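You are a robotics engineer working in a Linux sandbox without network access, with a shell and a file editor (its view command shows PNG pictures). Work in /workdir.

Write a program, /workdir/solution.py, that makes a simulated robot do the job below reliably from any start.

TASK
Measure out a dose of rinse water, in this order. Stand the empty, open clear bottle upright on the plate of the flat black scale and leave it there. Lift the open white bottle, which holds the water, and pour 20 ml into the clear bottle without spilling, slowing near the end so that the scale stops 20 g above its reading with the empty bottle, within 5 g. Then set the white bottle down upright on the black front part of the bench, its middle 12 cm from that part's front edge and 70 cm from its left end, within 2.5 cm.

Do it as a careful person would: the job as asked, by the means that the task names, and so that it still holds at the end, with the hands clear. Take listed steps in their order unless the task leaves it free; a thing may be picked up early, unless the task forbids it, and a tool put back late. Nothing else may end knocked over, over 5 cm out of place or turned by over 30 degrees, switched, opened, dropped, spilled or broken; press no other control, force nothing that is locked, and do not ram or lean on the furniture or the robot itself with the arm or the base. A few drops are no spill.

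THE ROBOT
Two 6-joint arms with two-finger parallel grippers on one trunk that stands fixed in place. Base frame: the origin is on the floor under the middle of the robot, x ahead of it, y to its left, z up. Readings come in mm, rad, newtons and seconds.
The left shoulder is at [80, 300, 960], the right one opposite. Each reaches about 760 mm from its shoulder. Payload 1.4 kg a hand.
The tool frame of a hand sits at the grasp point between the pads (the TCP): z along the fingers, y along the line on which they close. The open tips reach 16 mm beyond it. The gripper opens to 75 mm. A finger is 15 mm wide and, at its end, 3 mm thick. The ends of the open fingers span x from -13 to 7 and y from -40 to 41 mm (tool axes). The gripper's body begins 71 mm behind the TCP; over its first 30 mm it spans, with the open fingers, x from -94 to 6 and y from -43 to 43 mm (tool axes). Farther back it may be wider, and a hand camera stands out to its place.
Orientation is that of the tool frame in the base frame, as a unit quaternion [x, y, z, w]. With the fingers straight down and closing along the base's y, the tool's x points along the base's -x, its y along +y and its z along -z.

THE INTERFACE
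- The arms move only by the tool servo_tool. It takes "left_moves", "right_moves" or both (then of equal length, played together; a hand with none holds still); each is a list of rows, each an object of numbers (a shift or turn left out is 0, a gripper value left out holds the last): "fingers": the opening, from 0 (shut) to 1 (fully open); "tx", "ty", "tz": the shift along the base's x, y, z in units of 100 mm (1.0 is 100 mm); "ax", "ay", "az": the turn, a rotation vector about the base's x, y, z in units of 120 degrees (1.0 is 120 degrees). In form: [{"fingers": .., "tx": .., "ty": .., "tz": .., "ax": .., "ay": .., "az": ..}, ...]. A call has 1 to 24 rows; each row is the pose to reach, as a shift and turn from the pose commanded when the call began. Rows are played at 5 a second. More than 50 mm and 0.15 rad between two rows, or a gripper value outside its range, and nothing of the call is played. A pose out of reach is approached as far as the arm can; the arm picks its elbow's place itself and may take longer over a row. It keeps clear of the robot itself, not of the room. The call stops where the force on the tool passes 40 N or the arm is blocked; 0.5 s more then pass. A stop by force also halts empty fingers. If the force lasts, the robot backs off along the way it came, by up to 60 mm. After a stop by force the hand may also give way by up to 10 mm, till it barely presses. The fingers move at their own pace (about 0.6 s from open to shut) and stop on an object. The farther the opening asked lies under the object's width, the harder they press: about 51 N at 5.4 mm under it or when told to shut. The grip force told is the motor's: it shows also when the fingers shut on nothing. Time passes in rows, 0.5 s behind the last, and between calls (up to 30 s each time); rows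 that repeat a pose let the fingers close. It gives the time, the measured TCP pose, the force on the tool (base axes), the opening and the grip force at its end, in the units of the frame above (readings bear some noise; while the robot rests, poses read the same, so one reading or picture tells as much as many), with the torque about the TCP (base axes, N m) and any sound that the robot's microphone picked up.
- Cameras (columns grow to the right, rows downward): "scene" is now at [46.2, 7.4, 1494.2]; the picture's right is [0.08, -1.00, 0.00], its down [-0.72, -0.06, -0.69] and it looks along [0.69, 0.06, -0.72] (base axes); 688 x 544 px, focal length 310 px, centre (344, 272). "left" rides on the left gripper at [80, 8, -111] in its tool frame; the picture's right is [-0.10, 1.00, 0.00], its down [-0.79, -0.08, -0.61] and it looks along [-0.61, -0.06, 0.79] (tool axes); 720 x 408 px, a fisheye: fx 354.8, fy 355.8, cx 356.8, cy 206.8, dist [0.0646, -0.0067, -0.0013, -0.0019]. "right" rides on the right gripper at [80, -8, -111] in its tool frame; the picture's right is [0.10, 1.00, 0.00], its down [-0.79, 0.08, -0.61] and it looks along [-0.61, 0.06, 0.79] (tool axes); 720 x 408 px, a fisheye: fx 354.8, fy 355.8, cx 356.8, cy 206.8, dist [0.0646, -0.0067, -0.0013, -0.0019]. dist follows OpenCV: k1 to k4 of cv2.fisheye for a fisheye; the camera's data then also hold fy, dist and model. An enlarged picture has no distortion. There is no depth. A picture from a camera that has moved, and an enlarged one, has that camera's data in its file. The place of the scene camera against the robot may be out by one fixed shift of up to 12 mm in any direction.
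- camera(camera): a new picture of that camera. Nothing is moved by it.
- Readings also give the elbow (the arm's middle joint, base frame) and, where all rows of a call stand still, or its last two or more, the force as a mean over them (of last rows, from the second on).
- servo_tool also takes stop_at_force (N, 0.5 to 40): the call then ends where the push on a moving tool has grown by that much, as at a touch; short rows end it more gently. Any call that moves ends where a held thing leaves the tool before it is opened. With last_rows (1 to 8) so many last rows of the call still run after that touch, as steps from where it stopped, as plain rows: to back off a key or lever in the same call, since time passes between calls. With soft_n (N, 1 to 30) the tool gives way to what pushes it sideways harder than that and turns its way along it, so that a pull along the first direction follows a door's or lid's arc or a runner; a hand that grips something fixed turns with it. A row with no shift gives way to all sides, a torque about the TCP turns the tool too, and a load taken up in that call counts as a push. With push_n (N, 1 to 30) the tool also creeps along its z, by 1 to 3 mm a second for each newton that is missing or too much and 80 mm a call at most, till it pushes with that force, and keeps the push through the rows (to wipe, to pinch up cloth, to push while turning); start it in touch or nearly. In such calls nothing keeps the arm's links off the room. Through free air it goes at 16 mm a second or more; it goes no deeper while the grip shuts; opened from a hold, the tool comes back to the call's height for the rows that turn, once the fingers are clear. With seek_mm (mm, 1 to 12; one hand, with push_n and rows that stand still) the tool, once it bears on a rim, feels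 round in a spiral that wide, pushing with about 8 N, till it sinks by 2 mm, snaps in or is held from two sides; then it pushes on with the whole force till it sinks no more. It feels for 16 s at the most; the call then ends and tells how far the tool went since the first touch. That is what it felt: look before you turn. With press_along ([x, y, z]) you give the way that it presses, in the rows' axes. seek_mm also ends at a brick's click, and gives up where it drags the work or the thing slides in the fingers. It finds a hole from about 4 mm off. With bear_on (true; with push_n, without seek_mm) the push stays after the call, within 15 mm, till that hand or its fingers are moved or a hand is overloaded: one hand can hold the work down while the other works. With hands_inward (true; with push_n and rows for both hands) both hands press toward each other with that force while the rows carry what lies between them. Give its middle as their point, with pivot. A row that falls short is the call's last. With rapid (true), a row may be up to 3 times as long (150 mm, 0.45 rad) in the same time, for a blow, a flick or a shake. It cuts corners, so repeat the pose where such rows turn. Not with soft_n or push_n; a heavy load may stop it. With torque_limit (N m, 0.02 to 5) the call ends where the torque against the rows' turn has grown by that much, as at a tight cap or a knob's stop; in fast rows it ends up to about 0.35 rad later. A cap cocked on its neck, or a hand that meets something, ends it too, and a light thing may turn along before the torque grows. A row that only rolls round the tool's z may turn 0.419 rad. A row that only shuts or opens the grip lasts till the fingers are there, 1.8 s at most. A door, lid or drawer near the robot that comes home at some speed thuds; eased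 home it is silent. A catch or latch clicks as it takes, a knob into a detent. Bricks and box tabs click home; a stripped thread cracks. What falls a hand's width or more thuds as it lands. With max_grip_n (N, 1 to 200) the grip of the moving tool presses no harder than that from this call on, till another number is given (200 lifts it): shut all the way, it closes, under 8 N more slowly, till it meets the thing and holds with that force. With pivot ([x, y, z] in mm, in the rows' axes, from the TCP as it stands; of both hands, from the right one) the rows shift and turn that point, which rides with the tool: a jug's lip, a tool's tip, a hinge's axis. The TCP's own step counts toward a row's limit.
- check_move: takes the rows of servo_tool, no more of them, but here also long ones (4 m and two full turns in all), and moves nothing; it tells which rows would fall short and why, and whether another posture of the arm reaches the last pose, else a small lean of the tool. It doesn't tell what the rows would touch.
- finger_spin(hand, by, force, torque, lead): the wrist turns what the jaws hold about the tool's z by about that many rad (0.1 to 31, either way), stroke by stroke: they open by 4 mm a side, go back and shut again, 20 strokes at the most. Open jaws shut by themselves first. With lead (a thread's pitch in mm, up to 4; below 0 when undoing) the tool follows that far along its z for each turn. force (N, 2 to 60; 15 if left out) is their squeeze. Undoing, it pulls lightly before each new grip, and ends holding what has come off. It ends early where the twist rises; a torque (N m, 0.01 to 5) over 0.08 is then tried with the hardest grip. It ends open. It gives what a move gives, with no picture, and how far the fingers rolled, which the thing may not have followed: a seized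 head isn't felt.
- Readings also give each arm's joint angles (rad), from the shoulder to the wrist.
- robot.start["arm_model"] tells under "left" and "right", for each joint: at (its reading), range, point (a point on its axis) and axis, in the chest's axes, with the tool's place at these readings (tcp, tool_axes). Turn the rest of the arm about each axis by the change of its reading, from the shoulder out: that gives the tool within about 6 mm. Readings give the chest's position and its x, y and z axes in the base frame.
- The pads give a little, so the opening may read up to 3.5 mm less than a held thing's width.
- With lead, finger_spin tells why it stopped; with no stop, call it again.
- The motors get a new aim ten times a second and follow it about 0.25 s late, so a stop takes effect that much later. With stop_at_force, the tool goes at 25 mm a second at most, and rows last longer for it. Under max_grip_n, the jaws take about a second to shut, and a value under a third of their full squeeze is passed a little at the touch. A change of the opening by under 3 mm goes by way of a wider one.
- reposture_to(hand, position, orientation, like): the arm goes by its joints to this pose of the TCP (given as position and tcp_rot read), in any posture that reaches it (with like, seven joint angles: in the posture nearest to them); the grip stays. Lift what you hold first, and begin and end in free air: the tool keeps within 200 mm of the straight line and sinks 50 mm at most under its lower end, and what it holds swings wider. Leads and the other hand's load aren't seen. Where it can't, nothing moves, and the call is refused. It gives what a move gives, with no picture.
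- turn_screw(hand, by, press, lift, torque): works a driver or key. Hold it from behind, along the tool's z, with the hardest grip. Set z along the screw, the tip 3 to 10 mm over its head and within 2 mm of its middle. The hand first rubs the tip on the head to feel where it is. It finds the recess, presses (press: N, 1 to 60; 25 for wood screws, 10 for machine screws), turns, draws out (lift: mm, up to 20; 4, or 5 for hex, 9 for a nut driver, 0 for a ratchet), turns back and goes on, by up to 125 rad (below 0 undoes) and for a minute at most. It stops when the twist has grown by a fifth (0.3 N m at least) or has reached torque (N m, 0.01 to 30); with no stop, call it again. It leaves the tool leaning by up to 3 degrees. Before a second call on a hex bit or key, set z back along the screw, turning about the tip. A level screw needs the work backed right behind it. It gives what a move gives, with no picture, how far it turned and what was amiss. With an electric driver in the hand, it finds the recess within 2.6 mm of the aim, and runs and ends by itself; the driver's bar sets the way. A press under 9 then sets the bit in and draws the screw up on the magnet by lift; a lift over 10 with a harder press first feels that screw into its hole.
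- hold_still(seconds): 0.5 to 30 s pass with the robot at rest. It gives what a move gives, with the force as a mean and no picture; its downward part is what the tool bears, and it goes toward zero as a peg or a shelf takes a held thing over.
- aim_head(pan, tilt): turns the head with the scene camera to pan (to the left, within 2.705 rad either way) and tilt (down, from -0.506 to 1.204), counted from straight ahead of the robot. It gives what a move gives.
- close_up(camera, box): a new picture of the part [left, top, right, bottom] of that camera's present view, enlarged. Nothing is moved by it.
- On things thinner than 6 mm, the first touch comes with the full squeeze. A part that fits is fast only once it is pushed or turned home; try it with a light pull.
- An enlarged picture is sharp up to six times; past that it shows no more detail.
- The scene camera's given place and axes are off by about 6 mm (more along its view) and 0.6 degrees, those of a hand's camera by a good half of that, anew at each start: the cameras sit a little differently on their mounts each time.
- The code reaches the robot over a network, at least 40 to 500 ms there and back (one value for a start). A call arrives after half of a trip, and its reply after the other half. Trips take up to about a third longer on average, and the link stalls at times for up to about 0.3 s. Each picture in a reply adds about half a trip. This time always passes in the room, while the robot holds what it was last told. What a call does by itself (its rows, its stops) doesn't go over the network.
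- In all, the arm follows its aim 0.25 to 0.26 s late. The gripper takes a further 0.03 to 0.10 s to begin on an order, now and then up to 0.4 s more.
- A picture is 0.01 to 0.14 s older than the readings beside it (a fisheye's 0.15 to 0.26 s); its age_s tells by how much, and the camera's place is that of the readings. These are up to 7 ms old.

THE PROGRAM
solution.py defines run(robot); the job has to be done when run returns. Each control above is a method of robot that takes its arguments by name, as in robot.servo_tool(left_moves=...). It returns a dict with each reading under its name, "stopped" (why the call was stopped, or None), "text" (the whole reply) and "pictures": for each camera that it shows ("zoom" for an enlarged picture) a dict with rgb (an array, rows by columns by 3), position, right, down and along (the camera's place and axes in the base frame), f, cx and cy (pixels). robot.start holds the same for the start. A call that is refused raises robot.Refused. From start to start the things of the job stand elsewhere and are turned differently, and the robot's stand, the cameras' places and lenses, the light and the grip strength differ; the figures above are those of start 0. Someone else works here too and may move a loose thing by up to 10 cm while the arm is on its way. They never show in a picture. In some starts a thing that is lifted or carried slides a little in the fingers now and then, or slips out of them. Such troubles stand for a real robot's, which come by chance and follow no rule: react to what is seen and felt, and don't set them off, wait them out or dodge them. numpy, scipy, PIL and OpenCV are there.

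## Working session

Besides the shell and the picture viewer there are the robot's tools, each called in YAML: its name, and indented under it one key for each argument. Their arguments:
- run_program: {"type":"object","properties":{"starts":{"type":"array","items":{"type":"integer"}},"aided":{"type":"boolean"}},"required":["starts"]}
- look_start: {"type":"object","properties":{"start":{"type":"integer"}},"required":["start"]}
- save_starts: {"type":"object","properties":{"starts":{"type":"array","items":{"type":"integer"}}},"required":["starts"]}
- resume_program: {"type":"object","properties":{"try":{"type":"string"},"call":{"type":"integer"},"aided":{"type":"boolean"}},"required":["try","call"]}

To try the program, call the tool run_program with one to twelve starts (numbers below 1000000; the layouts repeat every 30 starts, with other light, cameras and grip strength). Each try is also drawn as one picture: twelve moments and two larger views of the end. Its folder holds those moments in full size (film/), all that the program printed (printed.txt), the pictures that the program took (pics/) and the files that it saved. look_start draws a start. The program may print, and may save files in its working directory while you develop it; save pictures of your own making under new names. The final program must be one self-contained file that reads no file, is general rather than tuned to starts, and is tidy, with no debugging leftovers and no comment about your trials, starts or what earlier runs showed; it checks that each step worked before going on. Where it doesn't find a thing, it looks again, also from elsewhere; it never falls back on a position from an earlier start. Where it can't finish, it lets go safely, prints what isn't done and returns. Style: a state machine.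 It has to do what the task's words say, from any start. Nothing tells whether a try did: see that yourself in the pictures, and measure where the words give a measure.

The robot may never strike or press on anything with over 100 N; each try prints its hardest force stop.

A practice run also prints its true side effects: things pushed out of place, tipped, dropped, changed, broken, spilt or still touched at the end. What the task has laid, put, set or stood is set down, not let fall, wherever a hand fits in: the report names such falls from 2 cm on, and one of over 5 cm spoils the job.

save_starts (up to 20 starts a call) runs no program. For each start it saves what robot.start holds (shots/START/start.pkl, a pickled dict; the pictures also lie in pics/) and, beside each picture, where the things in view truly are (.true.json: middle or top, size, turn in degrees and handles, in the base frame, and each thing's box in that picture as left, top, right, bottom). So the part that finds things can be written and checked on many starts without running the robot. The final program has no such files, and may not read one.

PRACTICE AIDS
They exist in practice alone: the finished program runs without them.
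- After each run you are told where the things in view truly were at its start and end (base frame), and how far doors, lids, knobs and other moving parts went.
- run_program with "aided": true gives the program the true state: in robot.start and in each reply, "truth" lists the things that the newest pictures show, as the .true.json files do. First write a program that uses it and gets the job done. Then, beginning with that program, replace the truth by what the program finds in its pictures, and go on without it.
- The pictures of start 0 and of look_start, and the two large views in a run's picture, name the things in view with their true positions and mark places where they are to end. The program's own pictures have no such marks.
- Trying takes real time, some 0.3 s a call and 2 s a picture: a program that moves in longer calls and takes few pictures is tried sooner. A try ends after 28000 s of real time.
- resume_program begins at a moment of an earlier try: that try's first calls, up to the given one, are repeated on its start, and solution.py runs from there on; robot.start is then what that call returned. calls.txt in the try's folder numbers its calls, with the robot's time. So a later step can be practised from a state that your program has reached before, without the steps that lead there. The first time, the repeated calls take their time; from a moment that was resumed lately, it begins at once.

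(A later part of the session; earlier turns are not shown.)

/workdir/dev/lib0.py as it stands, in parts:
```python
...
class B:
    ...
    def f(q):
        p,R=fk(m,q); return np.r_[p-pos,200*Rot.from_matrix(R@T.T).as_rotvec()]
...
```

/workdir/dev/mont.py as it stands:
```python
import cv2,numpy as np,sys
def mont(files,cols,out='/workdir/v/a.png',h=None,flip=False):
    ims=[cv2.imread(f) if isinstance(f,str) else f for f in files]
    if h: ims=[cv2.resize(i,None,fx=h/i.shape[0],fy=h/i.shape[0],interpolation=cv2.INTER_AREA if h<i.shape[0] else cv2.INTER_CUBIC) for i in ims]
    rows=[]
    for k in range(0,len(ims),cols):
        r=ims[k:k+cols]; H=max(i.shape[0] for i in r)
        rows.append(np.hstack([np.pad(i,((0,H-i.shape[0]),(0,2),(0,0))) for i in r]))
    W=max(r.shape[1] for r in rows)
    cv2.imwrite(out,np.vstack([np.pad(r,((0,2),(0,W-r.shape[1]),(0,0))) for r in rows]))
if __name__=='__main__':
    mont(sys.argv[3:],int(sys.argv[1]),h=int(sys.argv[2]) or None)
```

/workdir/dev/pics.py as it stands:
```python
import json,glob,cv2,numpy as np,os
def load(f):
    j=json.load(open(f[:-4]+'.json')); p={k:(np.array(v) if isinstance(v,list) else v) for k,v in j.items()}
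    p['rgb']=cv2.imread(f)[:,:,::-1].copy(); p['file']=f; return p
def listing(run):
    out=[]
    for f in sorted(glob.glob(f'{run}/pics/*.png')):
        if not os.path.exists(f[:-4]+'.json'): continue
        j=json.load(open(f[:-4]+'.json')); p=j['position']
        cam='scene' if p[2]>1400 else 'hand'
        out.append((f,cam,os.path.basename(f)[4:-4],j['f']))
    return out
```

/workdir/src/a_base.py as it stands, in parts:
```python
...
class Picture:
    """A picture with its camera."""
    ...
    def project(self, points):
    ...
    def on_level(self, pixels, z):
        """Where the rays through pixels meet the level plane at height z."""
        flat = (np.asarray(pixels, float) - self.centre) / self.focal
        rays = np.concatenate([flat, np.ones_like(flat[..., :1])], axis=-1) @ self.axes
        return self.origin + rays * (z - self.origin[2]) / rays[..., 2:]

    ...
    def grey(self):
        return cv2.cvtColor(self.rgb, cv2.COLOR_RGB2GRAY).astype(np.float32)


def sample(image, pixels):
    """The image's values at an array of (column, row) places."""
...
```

View /workdir/start0/pics/000_scene.png

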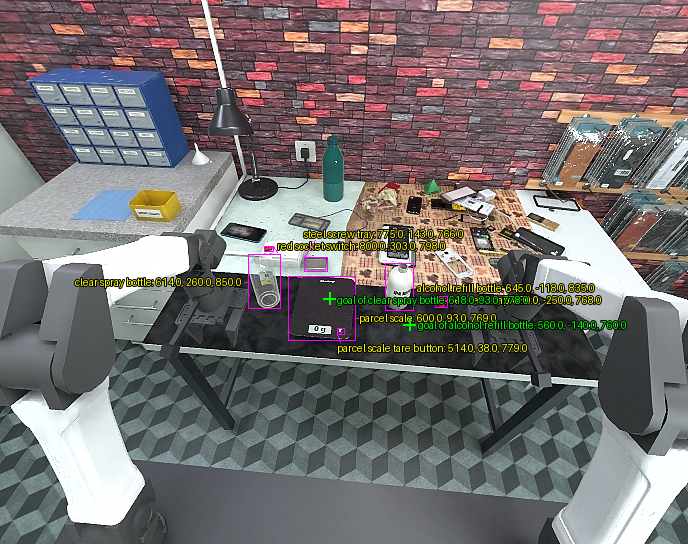

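```bash
cd /workdir; python3 - <<'E'
import sys; sys.path.insert(0,'dev')
from pics import *
for r in ['003','005','006','007','009']:
    print(r,[(f[-12:-4] if 0 else f.split('/')[-1][:-4],c[0],int(F)) for f,c,k,F in listing(f'runs/{r}_start0')])
E
cat tbl.py; python3 tbl.py
```

```text
003 [('000_left', 'h', 354), ('000_right', 'h', 354), ('000_scene', 's', 310), ('001_zoom', 's', 1874), ('002_zoom', 's', 1874), ('003_zoom', 's', 1874), ('004_zoom', 's', 4968), ('007_left', 'h', 354), ('008_right', 'h', 354), ('009_scene', 's', 310), ('010_zoom', 'h', 1219)]
005 [('000_left', 'h', 354), ('000_right', 'h', 354), ('000_scene', 's', 310), ('004_scene', 's', 310), ('007_left', 'h', 354), ('008_zoom', 'h', 521), ('011_left', 'h', 354), ('012_zoom', 'h', 520), ('029_right', 'h', 354), ('031_zoom', 'h', 521), ('033_right', 'h', 354), ('034_scene', 's', 310), ('035_zoom', 's', 1640)]
006 [('000_left', 'h', 354), ('000_right', 'h', 354), ('000_scene', 's', 310), ('004_scene', 's', 310), ('005_zoom', 's', 1526), ('010_left', 'h', 354), ('012_left', 'h', 354), ('017_left', 'h', 354), ('019_zoom', 's', 2136), ('021_zoom', 's', 2136), ('024_zoom', 's', 2136), ('026_zoom', 's', 2136), ('028_zoom', 's', 2136), ('031_zoom', 's', 2136), ('033_zoom', 's', 2136), ('035_left', 'h', 354), ('038_left', 'h', 354), ('040_left', 'h', 354), ('041_zoom', 'h', 1207), ('042_zoom', 's', 1526), ('047_right', 'h', 354), ('050_right', 'h', 354), ('052_right', 'h', 354)]
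007 [('053_right', 'h', 354), ('054_scene', 's', 310), ('055_left', 'h', 354), ('059_right', 'h', 354), ('062_right', 'h', 354), ('066_zoom', 's', 1521), ('069_zoom', 's', 1521), ('073_zoom', 's', 1521), ('074_zoom', 'h', 1542), ('077_zoom', 's', 1521), ('078_zoom', 'h', 1542), ('082_zoom', 's', 1521), ('083_zoom', 'h', 1542), ('086_zoom', 's', 1521), ('087_zoom', 'h', 1542), ('091_zoom', 's', 1521), ('092_zoom', 'h', 1542), ('095_zoom', 's', 1521), ('096_zoom', 'h', 1542), ('100_zoom', 's', 1521), ('101_zoom', 'h', 1542), ('104_zoom', 's', 1521), ('105_zoom', 'h', 1542), ('109_zoom', 's', 1521), ('110_zoom', 'h', 1542), ('113_zoom', 's', 1521), ('114_zoom', 'h', 1542)]
009 [('054_right', 'h', 354), ('055_scene', 's', 310), ('058_left', 'h', 354), ('059_zoom', 'h', 654), ('066_zoom', 'h', 2229), ('067_zoom', 's', 3560), ('071_zoom', 'h', 2229), ('072_zoom', 's', 3560), ('075_zoom', 'h', 2229), ('076_zoom', 's', 3560), ('081_zoom', 'h', 2229), ('082_zoom', 's', 3560), ('084_zoom', 's', 3560), ('085_zoom', 'h', 2229), ('088_zoom', 's', 3560), ('090_zoom', 's', 3560), ('092_zoom', 's', 3560), ('093_zoom', 'h', 2229), ('095_zoom', 's', 3560), ('098_zoom', 's', 3560), ('100_zoom', 's', 3560), ('101_zoom', 'h', 2229), ('103_zoom', 's', 3560), ('105_zoom', 's', 3560), ('107_zoom', 's', 3560), ('108_zoom', 'h', 2229), ('111_zoom', 's', 3560), ('113_zoom', 's', 3560), ('115_zoom', 's', 3560), ('116_zoom', 'h', 2229), ('118_zoom', 's', 3560), ('121_zoom', 's', 3560), ('123_zoom', 's', 3560), ('124_zoom', 'h', 2229), ('126_zoom', 's', 3560), ('128_zoom', 's', 3560), ('130_zoom', 's', 3560), ('131_zoom', 'h', 2229), ('134_zoom', 's', 3560), ('136_zoom', 's', 3560), ('138_zoom', 's', 3560), ('140_zoom', 's', 3560), ('143_zoom', 's', 1330)]
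import json,pickle,glob,sys
for i in range(30):
    try: s=pickle.load(open(f'shots/{i}/start.pkl','rb'))
    except: continue
    T={}
    for c in ['scene','left','right']:
        for t in json.load(open(f'shots/{i}/pics/000_{c}.true.json'))['things']: T[t['name']]=t
    def g(n,k='centre'):
        t=T.get(n)
        return None if t is None else (t.get('centre',t.get('top')),t.get('yaw'))
    print(i,'clear',g('clear spray bottle'),T['clear spray bottle']['size'],'white',g('alcohol refill bottle'),T['alcohol refill bottle']['size'],'\n   pan',g('parcel scale pan'),'scale',g('parcel scale'),'bench',g('repair bench'),T['repair bench']['size'],'cap',g('red refill cap'),'\n   ', s['left_position'],s['right_position'],s['head pan, tilt'],s['chest position'], s['pictures']['scene']['f'], [n for n in T if n not in ('clear spray bottle','alcohol refill bottle','parcel scale pan','parcel scale','repair bench','red refill cap','parcel scale tare button')])
0 clear ([614.0, 260.0, 850.0], 114.0) [67.0, 65.0, 181.0] white ([645.0, -118.0, 835.0], 24.0) [68.0, 68.0, 150.0] 
   pan ([618.0, 93.0, 778.0], -90.0) scale ([600.0, 93.0, 769.0], -90.0) bench ([890.0, -40.0, 760.0], -90.0) [1180.0, 860.0] cap ([650.0, -250.0, 768.0], -90.0) 
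    [394.3, 303.1, 889.8] [395.8, -300.0, 884.3] [0.08, 0.81] [-0.1, -0.1, 960.0] 310.5 ['red socket switch', 'spray button', 'steel screw tray', 'white spray head']
1 clear ([469.0, 206.0, 850.0], -22.0) [67.0, 65.0, 181.0] white ([522.0, -165.0, 835.0], 146.0) [68.0, 68.0, 150.0] 
   pan ([518.0, 44.0, 778.0], -90.0) scale ([500.0, 44.0, 769.0], -90.0) bench ([790.0, -90.0, 760.0], -90.0) [1180.0, 860.0] cap ([550.0, -300.0, 768.0], -90.0) 
    [398.0, 299.4, 884.7] [397.7, -300.0, 884.2] [0.197, 0.904] [0.0, -0.0, 960.1] 327.3 ['spray button', 'red socket switch', 'white spray head', 'white phone frame', 'steel screw tray', 'large phone battery', 'white tablet', 'main circuit board', 'opened smartphone']
2 clear ([585.0, 317.0, 850.0], -171.0) [67.0, 65.0, 181.0] white ([636.0, -98.0, 835.0], -89.0) [68.0, 68.0, 150.0] 
   pan ([621.0, 70.0, 778.0], -90.0) scale ([603.0, 70.0, 769.0], -90.0) bench ([840.0, -40.0, 760.0], -90.0) [1180.0, 860.0] cap ([600.0, -250.0, 768.0], -90.0) 
    [291.9, 570.9, 889.1] [397.4, -302.6, 884.4] [0.274, 0.792] [-0.1, -0.2, 959.8] 354.1 ['spray button', 'white phone frame', 'white spray head', 'main circuit board']
3 clear ([576.0, 191.0, 850.0], 113.0) [67.0, 65.0, 181.0] white ([618.0, -198.0, 835.0], 158.0) [68.0, 68.0, 150.0] 
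   pan ([584.0, -30.0, 778.0], -90.0) scale ([566.0, -30.0, 769.0], -90.0) bench ([790.0, -140.0, 760.0], -90.0) [1180.0, 860.0] cap ([550.0, -350.0, 768.0], -90.0) 
    [397.9, 301.7, 885.2] [399.1, -302.2, 884.2] [0.052, 1.031] [-0.1, -0.1, 960.1] 318.7 ['spray button', 'white spray head', 'red socket switch', 'white phone frame', 'large phone battery', 'white tablet', 'opened smartphone', 'black tablet', 'repaired blue phone']
4 clear ([614.0, 329.0, 850.0], 164.0) [67.0, 65.0, 181.0] white ([632.0, -134.0, 835.0], 86.0) [68.0, 68.0, 150.0] 
   pan ([626.0, 70.0, 778.0], -90.0) scale ([608.0, 70.0, 769.0], -90.0) bench ([840.0, -40.0, 760.0], -90.0) [1180.0, 860.0] cap ([600.0, -250.0, 768.0], -90.0) 
    [395.7, 299.5, 888.1] [396.3, -298.7, 884.1] [0.117, 0.867] [-0.0, 0.0, 960.1] 277.4 ['red socket switch', 'spray button', 'white phone frame', 'steel screw tray']
5 clear ([523.0, 141.0, 850.0], -11.0) [67.0, 65.0, 181.0] white ([581.0, -180.0, 835.0], 149.0) [68.0, 68.0, 150.0] 
   pan ([568.0, -2.0, 778.0], -90.0) scale ([550.0, -2.0, 769.0], -90.0) bench ([840.0, -140.0, 760.0], -90.0) [1180.0, 860.0] cap ([600.0, -350.0, 768.0], -90.0) 
    [396.9, 299.8, 884.8] [398.0, -297.5, 884.1] [0.141, 0.833] [-0.0, -0.0, 960.0] 324.3 ['spray button', 'white spray head', 'red socket switch', 'white phone frame', 'steel screw tray']
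6 clear ([483.0, 173.0, 850.0], 159.0) [67.0, 65.0, 181.0] white ([519.0, -199.0, 835.0], -32.0) [68.0, 68.0, 150.0] 
   pan ([518.0, 3.0, 778.0], -90.0) scale ([500.0, 3.0, 769.0], -90.0) bench ([790.0, -140.0, 760.0], -90.0) [1180.0, 860.0] cap ([550.0, -350.0, 768.0], -90.0) 
    [396.6, 297.4, 886.5] [397.4, -300.4, 885.3] [0.166, 0.937] [-0.1, 0.0, 960.0] 349.8 ['spray button', 'white spray head', 'red socket switch', 'white phone frame', 'steel screw tray', 'large phone battery', 'white tablet', 'opened smartphone', 'black tablet']
7 clear ([614.0, 273.0, 850.0], 132.0) [67.0, 65.0, 181.0] white ([635.0, -135.0, 835.0], -179.0) [68.0, 68.0, 150.0] 
   pan ([625.0, 70.0, 778.0], -90.0) scale ([607.0, 70.0, 769.0], -90.0) bench ([840.0, -40.0, 760.0], -90.0) [1180.0, 860.0] cap ([600.0, -250.0, 768.0], -90.0) 
    [393.5, 299.8, 891.7] [398.2, -300.8, 884.5] [0.157, 0.744] [-0.1, -0.2, 960.1] 299.2 ['red socket switch', 'spray button', 'white phone frame', 'white spray head', 'steel screw tray']
8 clear ([642.0, 315.0, 850.0], -47.0) [67.0, 65.0, 181.0] white ([696.0, -93.0, 835.0], 92.0) [68.0, 68.0, 150.0] 
   pan ([669.0, 70.0, 778.0], -90.0) scale ([651.0, 70.0, 769.0], -90.0) bench ([890.0, -40.0, 760.0], -90.0) [1180.0, 860.0] cap ([650.0, -250.0, 768.0], -90.0) 
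    [394.4, 300.7, 889.2] [397.0, -302.8, 884.4] [0.106, 0.724] [0.1, -0.1, 959.9] 333.6 ['red socket switch']
9 clear ([584.0, 225.0, 850.0], 30.0) [67.0, 65.0, 181.0] white ([619.0, -120.0, 835.0], -118.0) [68.0, 68.0, 150.0] 
   pan ([618.0, 49.0, 778.0], -90.0) scale ([600.0, 49.0, 769.0], -90.0) bench ([890.0, -90.0, 760.0], -90.0) [1180.0, 860.0] cap ([650.0, -300.0, 768.0], -90.0) 
    [398.7, 300.8, 886.6] [398.4, -299.5, 885.5] [0.323, 0.791] [-0.2, 0.1, 960.0] 343.0 ['spray button', 'red socket switch', 'white spray head', 'steel screw tray']
10 clear ([513.0, 254.0, 850.0], -158.0) [67.0, 65.0, 181.0] white ([542.0, -83.0, 835.0], -28.0) [68.0, 68.0, 150.0] 
   pan ([518.0, 96.0, 778.0], -90.0) scale ([500.0, 96.0, 769.0], -90.0) bench ([790.0, -40.0, 760.0], -90.0) [1180.0, 860.0] cap ([550.0, -250.0, 768.0], -90.0) 
    [397.8, 301.2, 884.7] [397.4, -302.3, 884.3] [0.223, 0.801] [-0.1, 0.0, 960.2] 267.2 ['red socket switch', 'spray button', 'steel screw tray', 'white phone frame', 'white spray head', 'main circuit board', 'large phone battery', 'toothbrush', 'white tablet']
11 clear ([555.0, 230.0, 850.0], -77.0) [67.0, 65.0, 181.0] white ([573.0, -137.0, 835.0], 54.0) [68.0, 68.0, 150.0] 
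   pan ([564.0, 20.0, 778.0], -90.0) scale ([546.0, 20.0, 769.0], -90.0) bench ([790.0, -90.0, 760.0], -90.0) [1180.0, 860.0] cap ([550.0, -300.0, 768.0], -90.0) 
    [398.6, 299.9, 886.5] [394.0, -300.1, 885.3] [0.22, 0.962] [0.0, -0.0, 960.1] 304.9 ['spray button', 'red socket switch', 'white spray head', 'white phone frame', 'steel screw tray', 'large phone battery', 'white tablet', 'opened smartphone', 'black tablet']
12 clear ([534.0, 249.0, 850.0], -47.0) [67.0, 65.0, 181.0] white ([578.0, -101.0, 835.0], 153.0) [68.0, 68.0, 150.0] 
   pan ([568.0, 100.0, 778.0], -90.0) scale ([550.0, 100.0, 769.0], -90.0) bench ([840.0, -40.0, 760.0], -90.0) [1180.0, 860.0] cap ([600.0, -250.0, 768.0], -90.0) 
    [395.6, 302.4, 887.5] [398.0, -301.2, 884.5] [0.274, 0.897] [-0.0, 0.1, 959.9] 269.7 ['red socket switch', 'spray button', 'steel screw tray', 'white phone frame', 'white spray head', 'main circuit board']
13 clear ([585.0, 264.0, 850.0], -34.0) [67.0, 65.0, 181.0] white ([609.0, -144.0, 835.0], -10.0) [68.0, 68.0, 150.0] 
   pan ([568.0, 49.0, 778.0], -90.0) scale ([550.0, 49.0, 769.0], -90.0) bench ([840.0, -90.0, 760.0], -90.0) [1180.0, 860.0] cap ([600.0, -300.0, 768.0], -90.0) 
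    [397.9, 296.9, 884.9] [399.0, -299.5, 884.2] [0.122, 1.005] [0.2, -0.0, 960.0] 265.7 ['red socket switch', 'white spray head', 'steel screw tray', 'white phone frame']
14 clear ([586.0, 173.0, 850.0], 109.0) [67.0, 65.0, 181.0] white ([645.0, -157.0, 835.0], 143.0) [68.0, 68.0, 150.0] 
   pan ([644.0, 20.0, 778.0], -90.0) scale ([626.0, 20.0, 769.0], -90.0) bench ([890.0, -90.0, 760.0], -90.0) [1180.0, 860.0] cap ([650.0, -300.0, 768.0], -90.0) 
    [398.0, 302.2, 885.4] [397.9, -299.3, 884.2] [0.159, 0.88] [-0.0, 0.1, 960.0] 321.8 ['spray button', 'red socket switch', 'white spray head']
15 clear ([592.0, 173.0, 850.0], -135.0) [67.0, 65.0, 181.0] white ([650.0, -178.0, 835.0], 32.0) [68.0, 68.0, 150.0] 
   pan ([608.0, 20.0, 778.0], -90.0) scale ([590.0, 20.0, 769.0], -90.0) bench ([840.0, -90.0, 760.0], -90.0) [1180.0, 860.0] cap ([600.0, -300.0, 768.0], -90.0) 
    [398.3, 300.9, 886.1] [397.9, -299.8, 885.4] [0.047, 0.763] [0.0, 0.2, 960.0] 265.2 ['spray button', 'red socket switch', 'white spray head', 'white phone frame']
16 clear ([534.0, 244.0, 850.0], 91.0) [67.0, 65.0, 181.0] white ([567.0, -148.0, 835.0], -155.0) [68.0, 68.0, 150.0] 
   pan ([552.0, 20.0, 778.0], -90.0) scale ([534.0, 20.0, 769.0], -90.0) bench ([790.0, -90.0, 760.0], -90.0) [1180.0, 860.0] cap ([550.0, -300.0, 768.0], -90.0) 
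    [396.8, 299.8, 884.8] [397.2, -300.4, 884.6] [0.206, 0.934] [-0.1, -0.1, 959.8] 356.6 ['spray button', 'red socket switch', 'white spray head', 'white phone frame', 'steel screw tray', 'large phone battery', 'white tablet', 'opened smartphone', 'black tablet']
17 clear ([632.0, 242.0, 850.0], -146.0) [67.0, 65.0, 181.0] white ([655.0, -161.0, 835.0], 109.0) [68.0, 68.0, 150.0] 
   pan ([629.0, 20.0, 778.0], -90.0) scale ([611.0, 20.0, 769.0], -90.0) bench ([840.0, -90.0, 760.0], -90.0) [1180.0, 860.0] cap ([600.0, -300.0, 768.0], -90.0) 
    [399.0, 299.4, 885.8] [397.7, -299.1, 884.4] [0.108, 0.824] [0.0, -0.1, 960.0] 338.9 ['spray button', 'red socket switch', 'white spray head', 'white phone frame']
18 clear ([589.0, 243.0, 850.0], 175.0) [67.0, 65.0, 181.0] white ([647.0, -147.0, 835.0], 38.0) [68.0, 68.0, 150.0] 
   pan ([620.0, 70.0, 778.0], -90.0) scale ([602.0, 70.0, 769.0], -90.0) bench ([840.0, -40.0, 760.0], -90.0) [1180.0, 860.0] cap ([600.0, -250.0, 768.0], -90.0) 
    [397.0, 299.1, 885.4] [397.9, -303.1, 884.4] [-0.077, 0.918] [0.1, -0.1, 960.0] 275.9 ['red socket switch', 'spray button', 'white phone frame', 'white spray head', 'steel screw tray', 'main circuit board']
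19 clear ([585.0, 202.0, 850.0], -121.0) [67.0, 65.0, 181.0] white ([624.0, -107.0, 835.0], -53.0) [68.0, 68.0, 150.0] 
   pan ([618.0, 54.0, 778.0], -90.0) scale ([600.0, 54.0, 769.0], -90.0) bench ([890.0, -90.0, 760.0], -90.0) [1180.0, 860.0] cap ([650.0, -300.0, 768.0], -90.0) 
    [397.0, 299.4, 886.5] [398.6, -300.3, 885.8] [0.408, 0.686] [-0.2, -0.1, 960.2] 282.8 ['spray button', 'red socket switch', 'white spray head', 'steel screw tray']
20 clear ([551.0, 225.0, 850.0], -156.0) [67.0, 65.0, 181.0] white ([605.0, -183.0, 835.0], 143.0) [68.0, 68.0, 150.0] 
   pan ([554.0, 20.0, 778.0], -90.0) scale ([536.0, 20.0, 769.0], -90.0) bench ([840.0, -90.0, 760.0], -90.0) [1180.0, 860.0] cap ([600.0, -300.0, 768.0], -90.0) 
    [395.2, 297.3, 889.0] [397.9, -302.5, 884.5] [0.251, 0.867] [-0.0, -0.1, 960.1] 266.4 ['spray button', 'red socket switch', 'white spray head', 'steel screw tray', 'white phone frame']
21 clear ([616.0, 258.0, 850.0], -107.0) [67.0, 65.0, 181.0] white ([659.0, -188.0, 835.0], -38.0) [68.0, 68.0, 150.0] 
   pan ([617.0, 20.0, 778.0], -90.0) scale ([599.0, 20.0, 769.0], -90.0) bench ([840.0, -90.0, 760.0], -90.0) [1180.0, 860.0] cap ([600.0, -300.0, 768.0], -90.0) 
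    [397.3, 299.4, 886.6] [400.3, -300.5, 886.4] [0.246, 0.974] [-0.1, -0.1, 960.0] 283.7 ['spray button', 'red socket switch', 'white spray head', 'white phone frame']
22 clear ([623.0, 252.0, 850.0], -112.0) [67.0, 65.0, 181.0] white ([669.0, -149.0, 835.0], 140.0) [68.0, 68.0, 150.0] 
   pan ([659.0, 20.0, 778.0], -90.0) scale ([641.0, 20.0, 769.0], -90.0) bench ([890.0, -90.0, 760.0], -90.0) [1180.0, 860.0] cap ([650.0, -300.0, 768.0], -90.0) 
    [397.9, 301.4, 885.1] [398.1, -300.1, 884.3] [0.302, 0.929] [-0.1, 0.1, 959.9] 346.5 ['spray button', 'red socket switch', 'white spray head']
23 clear ([634.0, 191.0, 850.0], 76.0) [67.0, 65.0, 181.0] white ([665.0, -166.0, 835.0], 129.0) [68.0, 68.0, 150.0] 
   pan ([629.0, 20.0, 778.0], -90.0) scale ([611.0, 20.0, 769.0], -90.0) bench ([840.0, -90.0, 760.0], -90.0) [1180.0, 860.0] cap ([600.0, -300.0, 768.0], -90.0) 
    [397.2, 300.5, 886.3] [397.8, -299.6, 885.4] [0.349, 0.789] [-0.2, -0.0, 960.0] 256.4 ['spray button', 'red socket switch', 'white spray head', 'white phone frame']
24 clear ([572.0, 213.0, 850.0], -123.0) [67.0, 65.0, 181.0] white ([601.0, -95.0, 835.0], -19.0) [68.0, 68.0, 150.0] 
   pan ([586.0, 70.0, 778.0], -90.0) scale ([568.0, 70.0, 769.0], -90.0) bench ([790.0, -40.0, 760.0], -90.0) [1180.0, 860.0] cap ([550.0, -250.0, 768.0], -90.0) 
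    [396.9, 297.3, 885.0] [398.4, -296.9, 884.3] [0.33, 0.873] [0.1, -0.1, 960.1] 261.8 ['red socket switch', 'spray button', 'white phone frame', 'white spray head', 'main circuit board', 'steel screw tray', 'large phone battery', 'white tablet', 'opened smartphone']
25 clear ([643.0, 280.0, 850.0], -105.0) [67.0, 65.0, 181.0] white ([666.0, -103.0, 835.0], 45.0) [68.0, 68.0, 150.0] 
   pan ([669.0, 70.0, 778.0], -90.0) scale ([651.0, 70.0, 769.0], -90.0) bench ([890.0, -40.0, 760.0], -90.0) [1180.0, 860.0] cap ([650.0, -250.0, 768.0], -90.0) 
    [398.5, 299.2, 885.0] [397.5, -302.8, 884.5] [0.211, 0.915] [-0.1, -0.0, 960.0] 335.2 ['red socket switch', 'spray button', 'white spray head']
26 clear ([535.0, 247.0, 850.0], 50.0) [67.0, 65.0, 181.0] white ([578.0, -164.0, 835.0], 154.0) [68.0, 68.0, 150.0] 
   pan ([568.0, 46.0, 778.0], -90.0) scale ([550.0, 46.0, 769.0], -90.0) bench ([840.0, -90.0, 760.0], -90.0) [1180.0, 860.0] cap ([600.0, -300.0, 768.0], -90.0) 
    [397.6, 297.5, 885.7] [397.6, -300.4, 884.3] [0.131, 1.0] [0.0, 0.1, 959.9] 316.9 ['spray button', 'red socket switch', 'white spray head', 'steel screw tray', 'white phone frame']
27 clear ([568.0, 173.0, 850.0], 162.0) [67.0, 65.0, 181.0] white ([624.0, -168.0, 835.0], -29.0) [68.0, 68.0, 150.0] 
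   pan ([618.0, -1.0, 778.0], -90.0) scale ([600.0, -1.0, 769.0], -90.0) bench ([890.0, -140.0, 760.0], -90.0) [1180.0, 860.0] cap ([650.0, -350.0, 768.0], -90.0) 
    [398.2, 299.5, 887.5] [398.4, -300.5, 885.7] [0.161, 0.803] [0.0, 0.1, 960.0] 324.0 ['spray button', 'white spray head', 'red socket switch']
28 clear ([557.0, 248.0, 850.0], 79.0) [67.0, 65.0, 181.0] white ([609.0, -177.0, 835.0], -99.0) [68.0, 68.0, 150.0] 
   pan ([603.0, 20.0, 778.0], -90.0) scale ([585.0, 20.0, 769.0], -90.0) bench ([840.0, -90.0, 760.0], -90.0) [1180.0, 860.0] cap ([600.0, -300.0, 768.0], -90.0) 
    [396.8, 303.4, 885.7] [397.8, -298.0, 884.5] [0.106, 0.859] [0.1, -0.0, 959.9] 317.3 ['spray button', 'red socket switch', 'white spray head', 'white phone frame', 'steel screw tray']
29 clear ([635.0, 222.0, 850.0], -112.0) [67.0, 65.0, 181.0] white ([677.0, -141.0, 835.0], -113.0) [68.0, 68.0, 150.0] 
   pan ([646.0, 70.0, 778.0], -90.0) scale ([628.0, 70.0, 769.0], -90.0) bench ([890.0, -40.0, 760.0], -90.0) [1180.0, 860.0] cap ([650.0, -250.0, 768.0], -90.0) 
    [397.1, 303.9, 885.1] [398.1, -298.4, 884.5] [0.138, 0.908] [-0.0, 0.1, 960.0] 305.2 ['red socket switch', 'spray button', 'white spray head']
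```

```bash
cd /workdir; R=runs; python3 dev/mont.py 3 500 $R/003_start0/pics/001_zoom.png $R/003_start0/pics/002_zoom.png $R/003_start0/pics/003_zoom.png $R/005_start0/pics/008_zoom.png $R/005_start0/pics/012_zoom.png $R/005_start0/pics/031_zoom.png; cp v/a.png v/b.png; python3 dev/mont.py 3 560 $R/009_start0/pics/058_left.png $R/009_start0/pics/059_zoom.png $R/009_start0/pics/066_zoom.png $R/009_start0/pics/081_zoom.png $R/009_start0/pics/116_zoom.png $R/009_start0/pics/124_zoom.png
```

```text
(no output)
```

View /workdir/v/b.png

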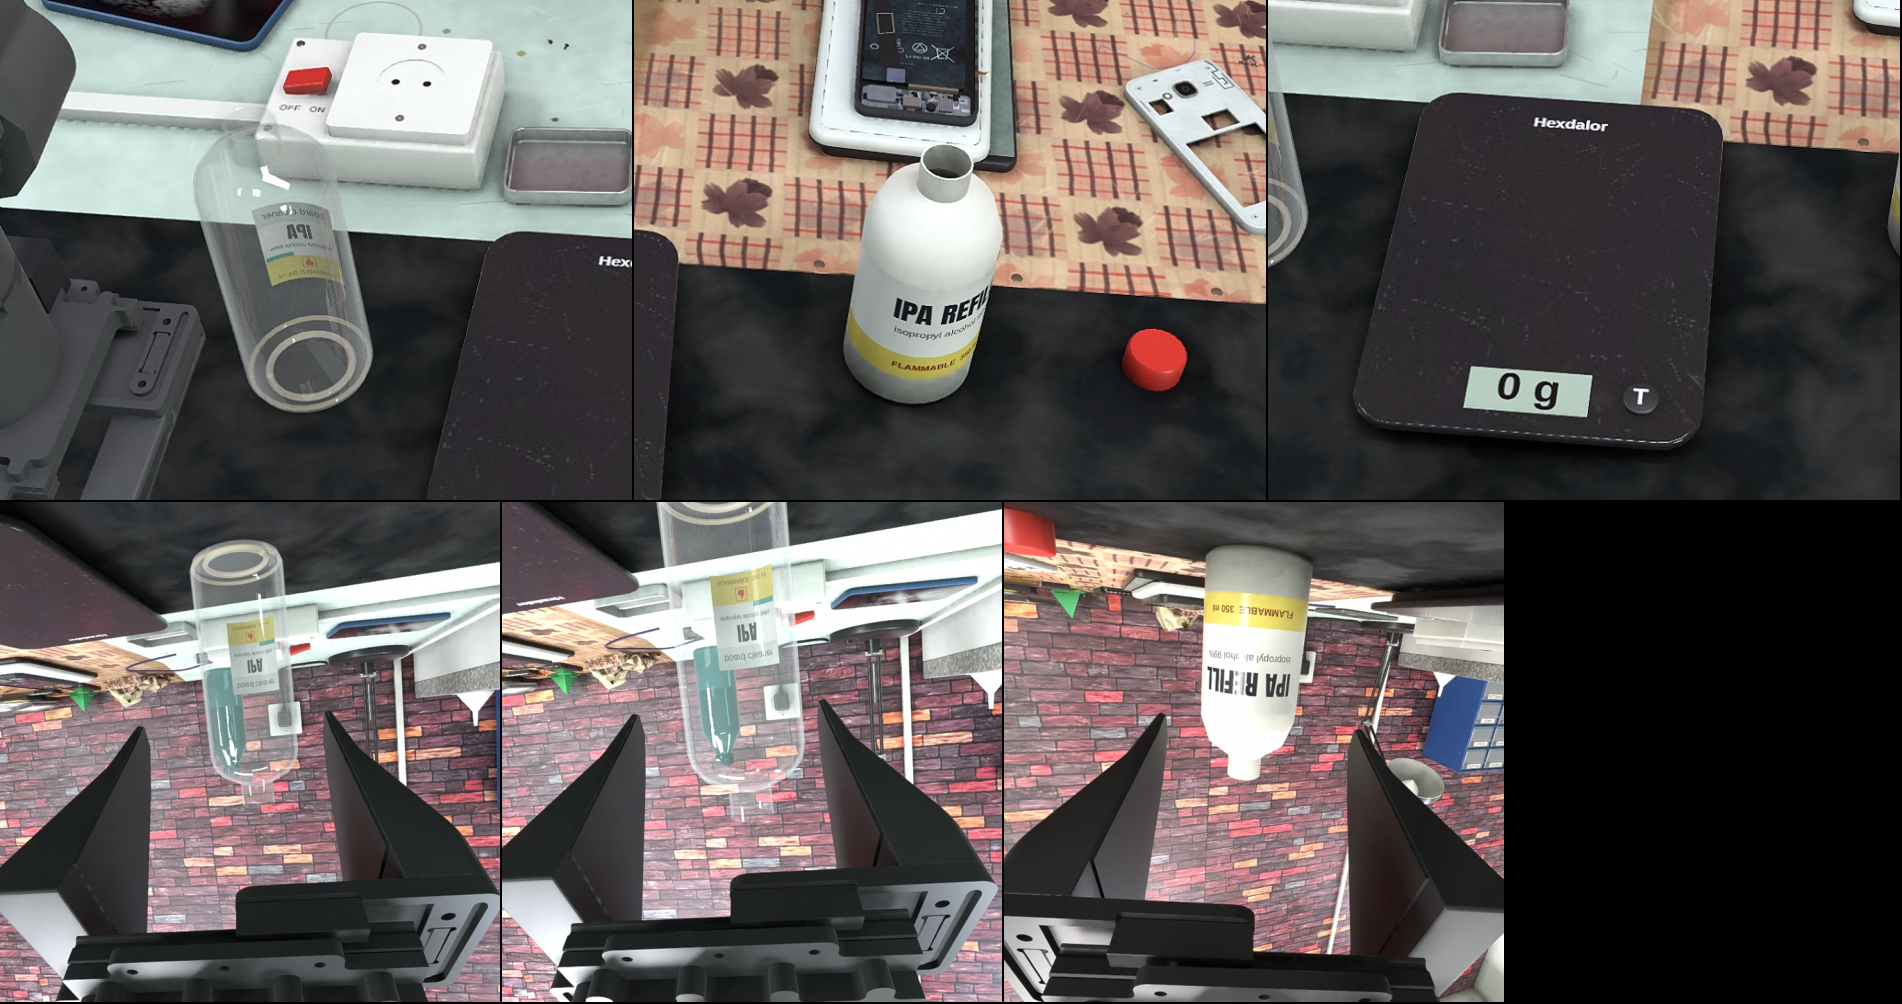

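View /workdir/v/a.png

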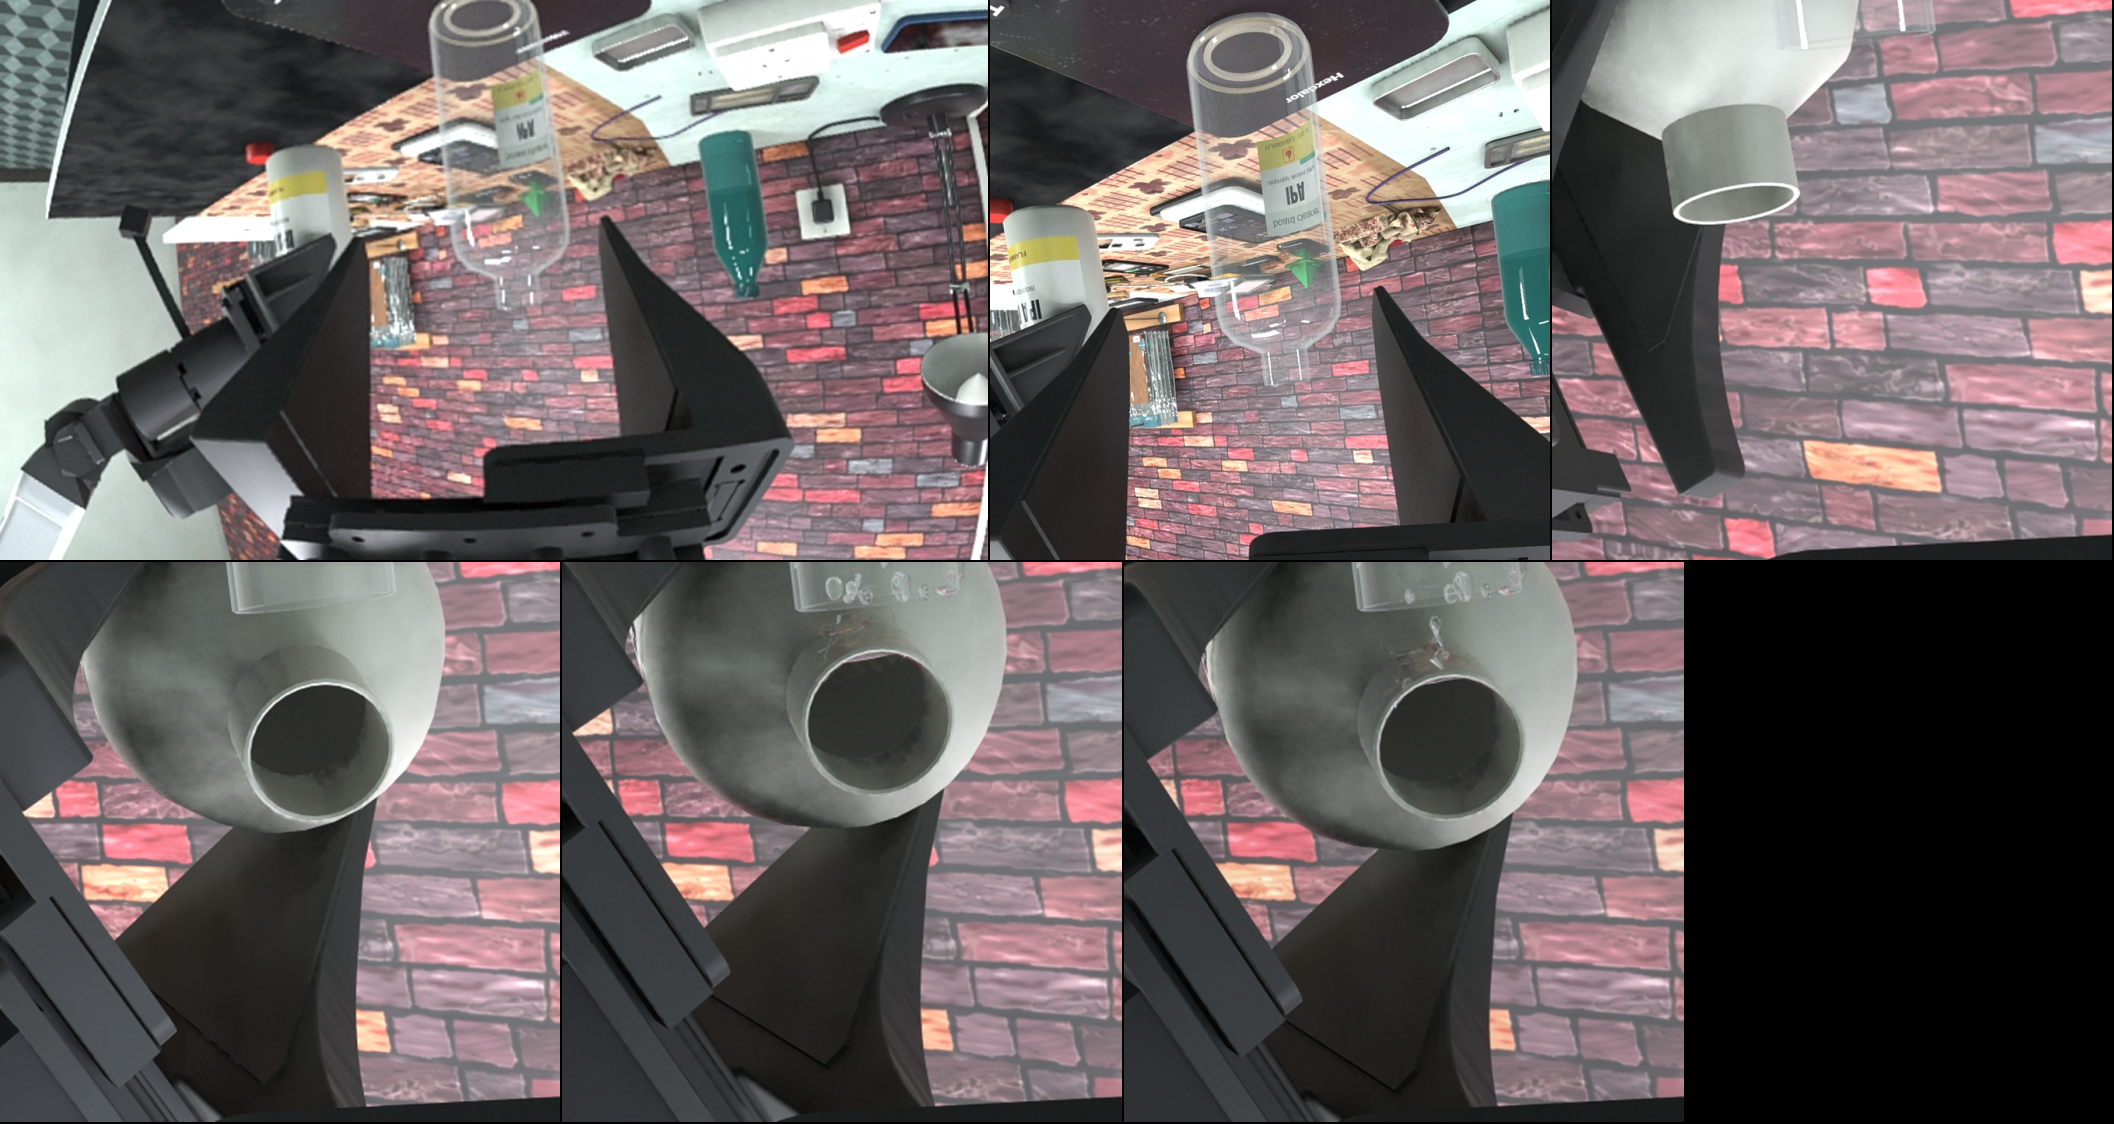

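```bash
cd /workdir; cat > dev/disp2.py <<'E'
import sys; sys.path.insert(0,'/workdir/dev')
exec(open('/workdir/src/a_base.py').read())
from pics import *; from mont import mont
def quad(pic,guess):
    g=pic.grey(); c=pic.project(guess)
    lo=np.percentile(g,30); hi=g[max(0,int(c[1])-45):int(c[1])+45,max(0,int(c[0])-90):int(c[0])+90].max()
    m=(g>(lo+hi)/2).astype(np.uint8)
    cs,_=cv2.findContours(m,cv2.RETR_EXTERNAL,cv2.CHAIN_APPROX_NONE)
    k=max(cs,key=lambda k:cv2.pointPolygonTest(k,tuple(map(float,c)),True))
    W=pic.on_level(k[:,0],778)[:,:2].astype(np.float32)
    return cv2.minAreaRect(W)
ims=[]
fs=['runs/003_start0/pics/004_zoom.png','runs/006_start0/pics/033_zoom.png','runs/006_start0/pics/028_zoom.png','runs/006_start0/pics/026_zoom.png']+[f for f,c,k,F in listing('runs/009_start0') if c=='scene' and F>3000][4:16]+[f for f,c,k,F in listing('runs/007_start0') if c=='scene' and F>1000][6:]
for f in fs:
    p=Picture(load(f)); (x,y),s,a=quad(p,[507,110,778])
    print(f,round(x,1),round(y,1),np.round(s,1),round(a,1))
    v,u=np.mgrid[-16:16:.125,-36:36:.125]
    P=np.stack([x-v,y-u,0*u+778],-1)
    ims.append(sample(p.rgb,p.project(P))[:,:,::-1])
mont(ims,3)
E
python3 dev/disp2.py
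```

```text
runs/003_start0/pics/004_zoom.png 507.9 109.8 [60.4 22.5] 89.9
runs/006_start0/pics/033_zoom.png 506.7 109.8 [60.6 24.5] 89.5
runs/006_start0/pics/028_zoom.png 506.7 109.8 [60.6 24.4] 89.5
runs/006_start0/pics/026_zoom.png 506.7 109.8 [60.6 24.5] 89.5
runs/009_start0/pics/084_zoom.png 507.0 109.9 [60.6 24.3] 89.4
runs/009_start0/pics/088_zoom.png 507.0 109.9 [60.6 24.3] 89.5
runs/009_start0/pics/090_zoom.png 507.0 109.9 [60.6 24.3] 89.5
runs/009_start0/pics/092_zoom.png 507.0 109.9 [60.6 24.3] 89.4
runs/009_start0/pics/095_zoom.png 507.0 109.9 [60.6 24.3] 89.5
runs/009_start0/pics/098_zoom.png 507.0 109.9 [60.6 24.3] 89.4
runs/009_start0/pics/100_zoom.png 507.0 109.9 [60.6 24.3] 89.4
runs/009_start0/pics/103_zoom.png 507.0 109.9 [60.6 24.3] 89.5
runs/009_start0/pics/105_zoom.png 507.0 109.9 [60.6 24.3] 89.5
runs/009_start0/pics/107_zoom.png 507.0 109.9 [60.6 24.3] 89.5
runs/009_start0/pics/111_zoom.png 507.0 109.9 [60.6 24.3] 89.4
runs/009_start0/pics/113_zoom.png 507.0 109.9 [60.6 24.3] 89.4
runs/007_start0/pics/091_zoom.png 509.7 108.0 [7.9 3.3] 7.5
runs/007_start0/pics/095_zoom.png 511.2 109.8 [15.9 60.3] 0.2
runs/007_start0/pics/100_zoom.png 511.2 109.8 [15.9 60.3] 0.2
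runs/007_start0/pics/104_zoom.png 513.4 110.1 [15.7 61.1] 4.6
runs/007_start0/pics/109_zoom.png 507.1 107.6 [2.6 3.4] 4.6
runs/007_start0/pics/113_zoom.png 507.1 107.9 [2.6 3.9] 4.6
```

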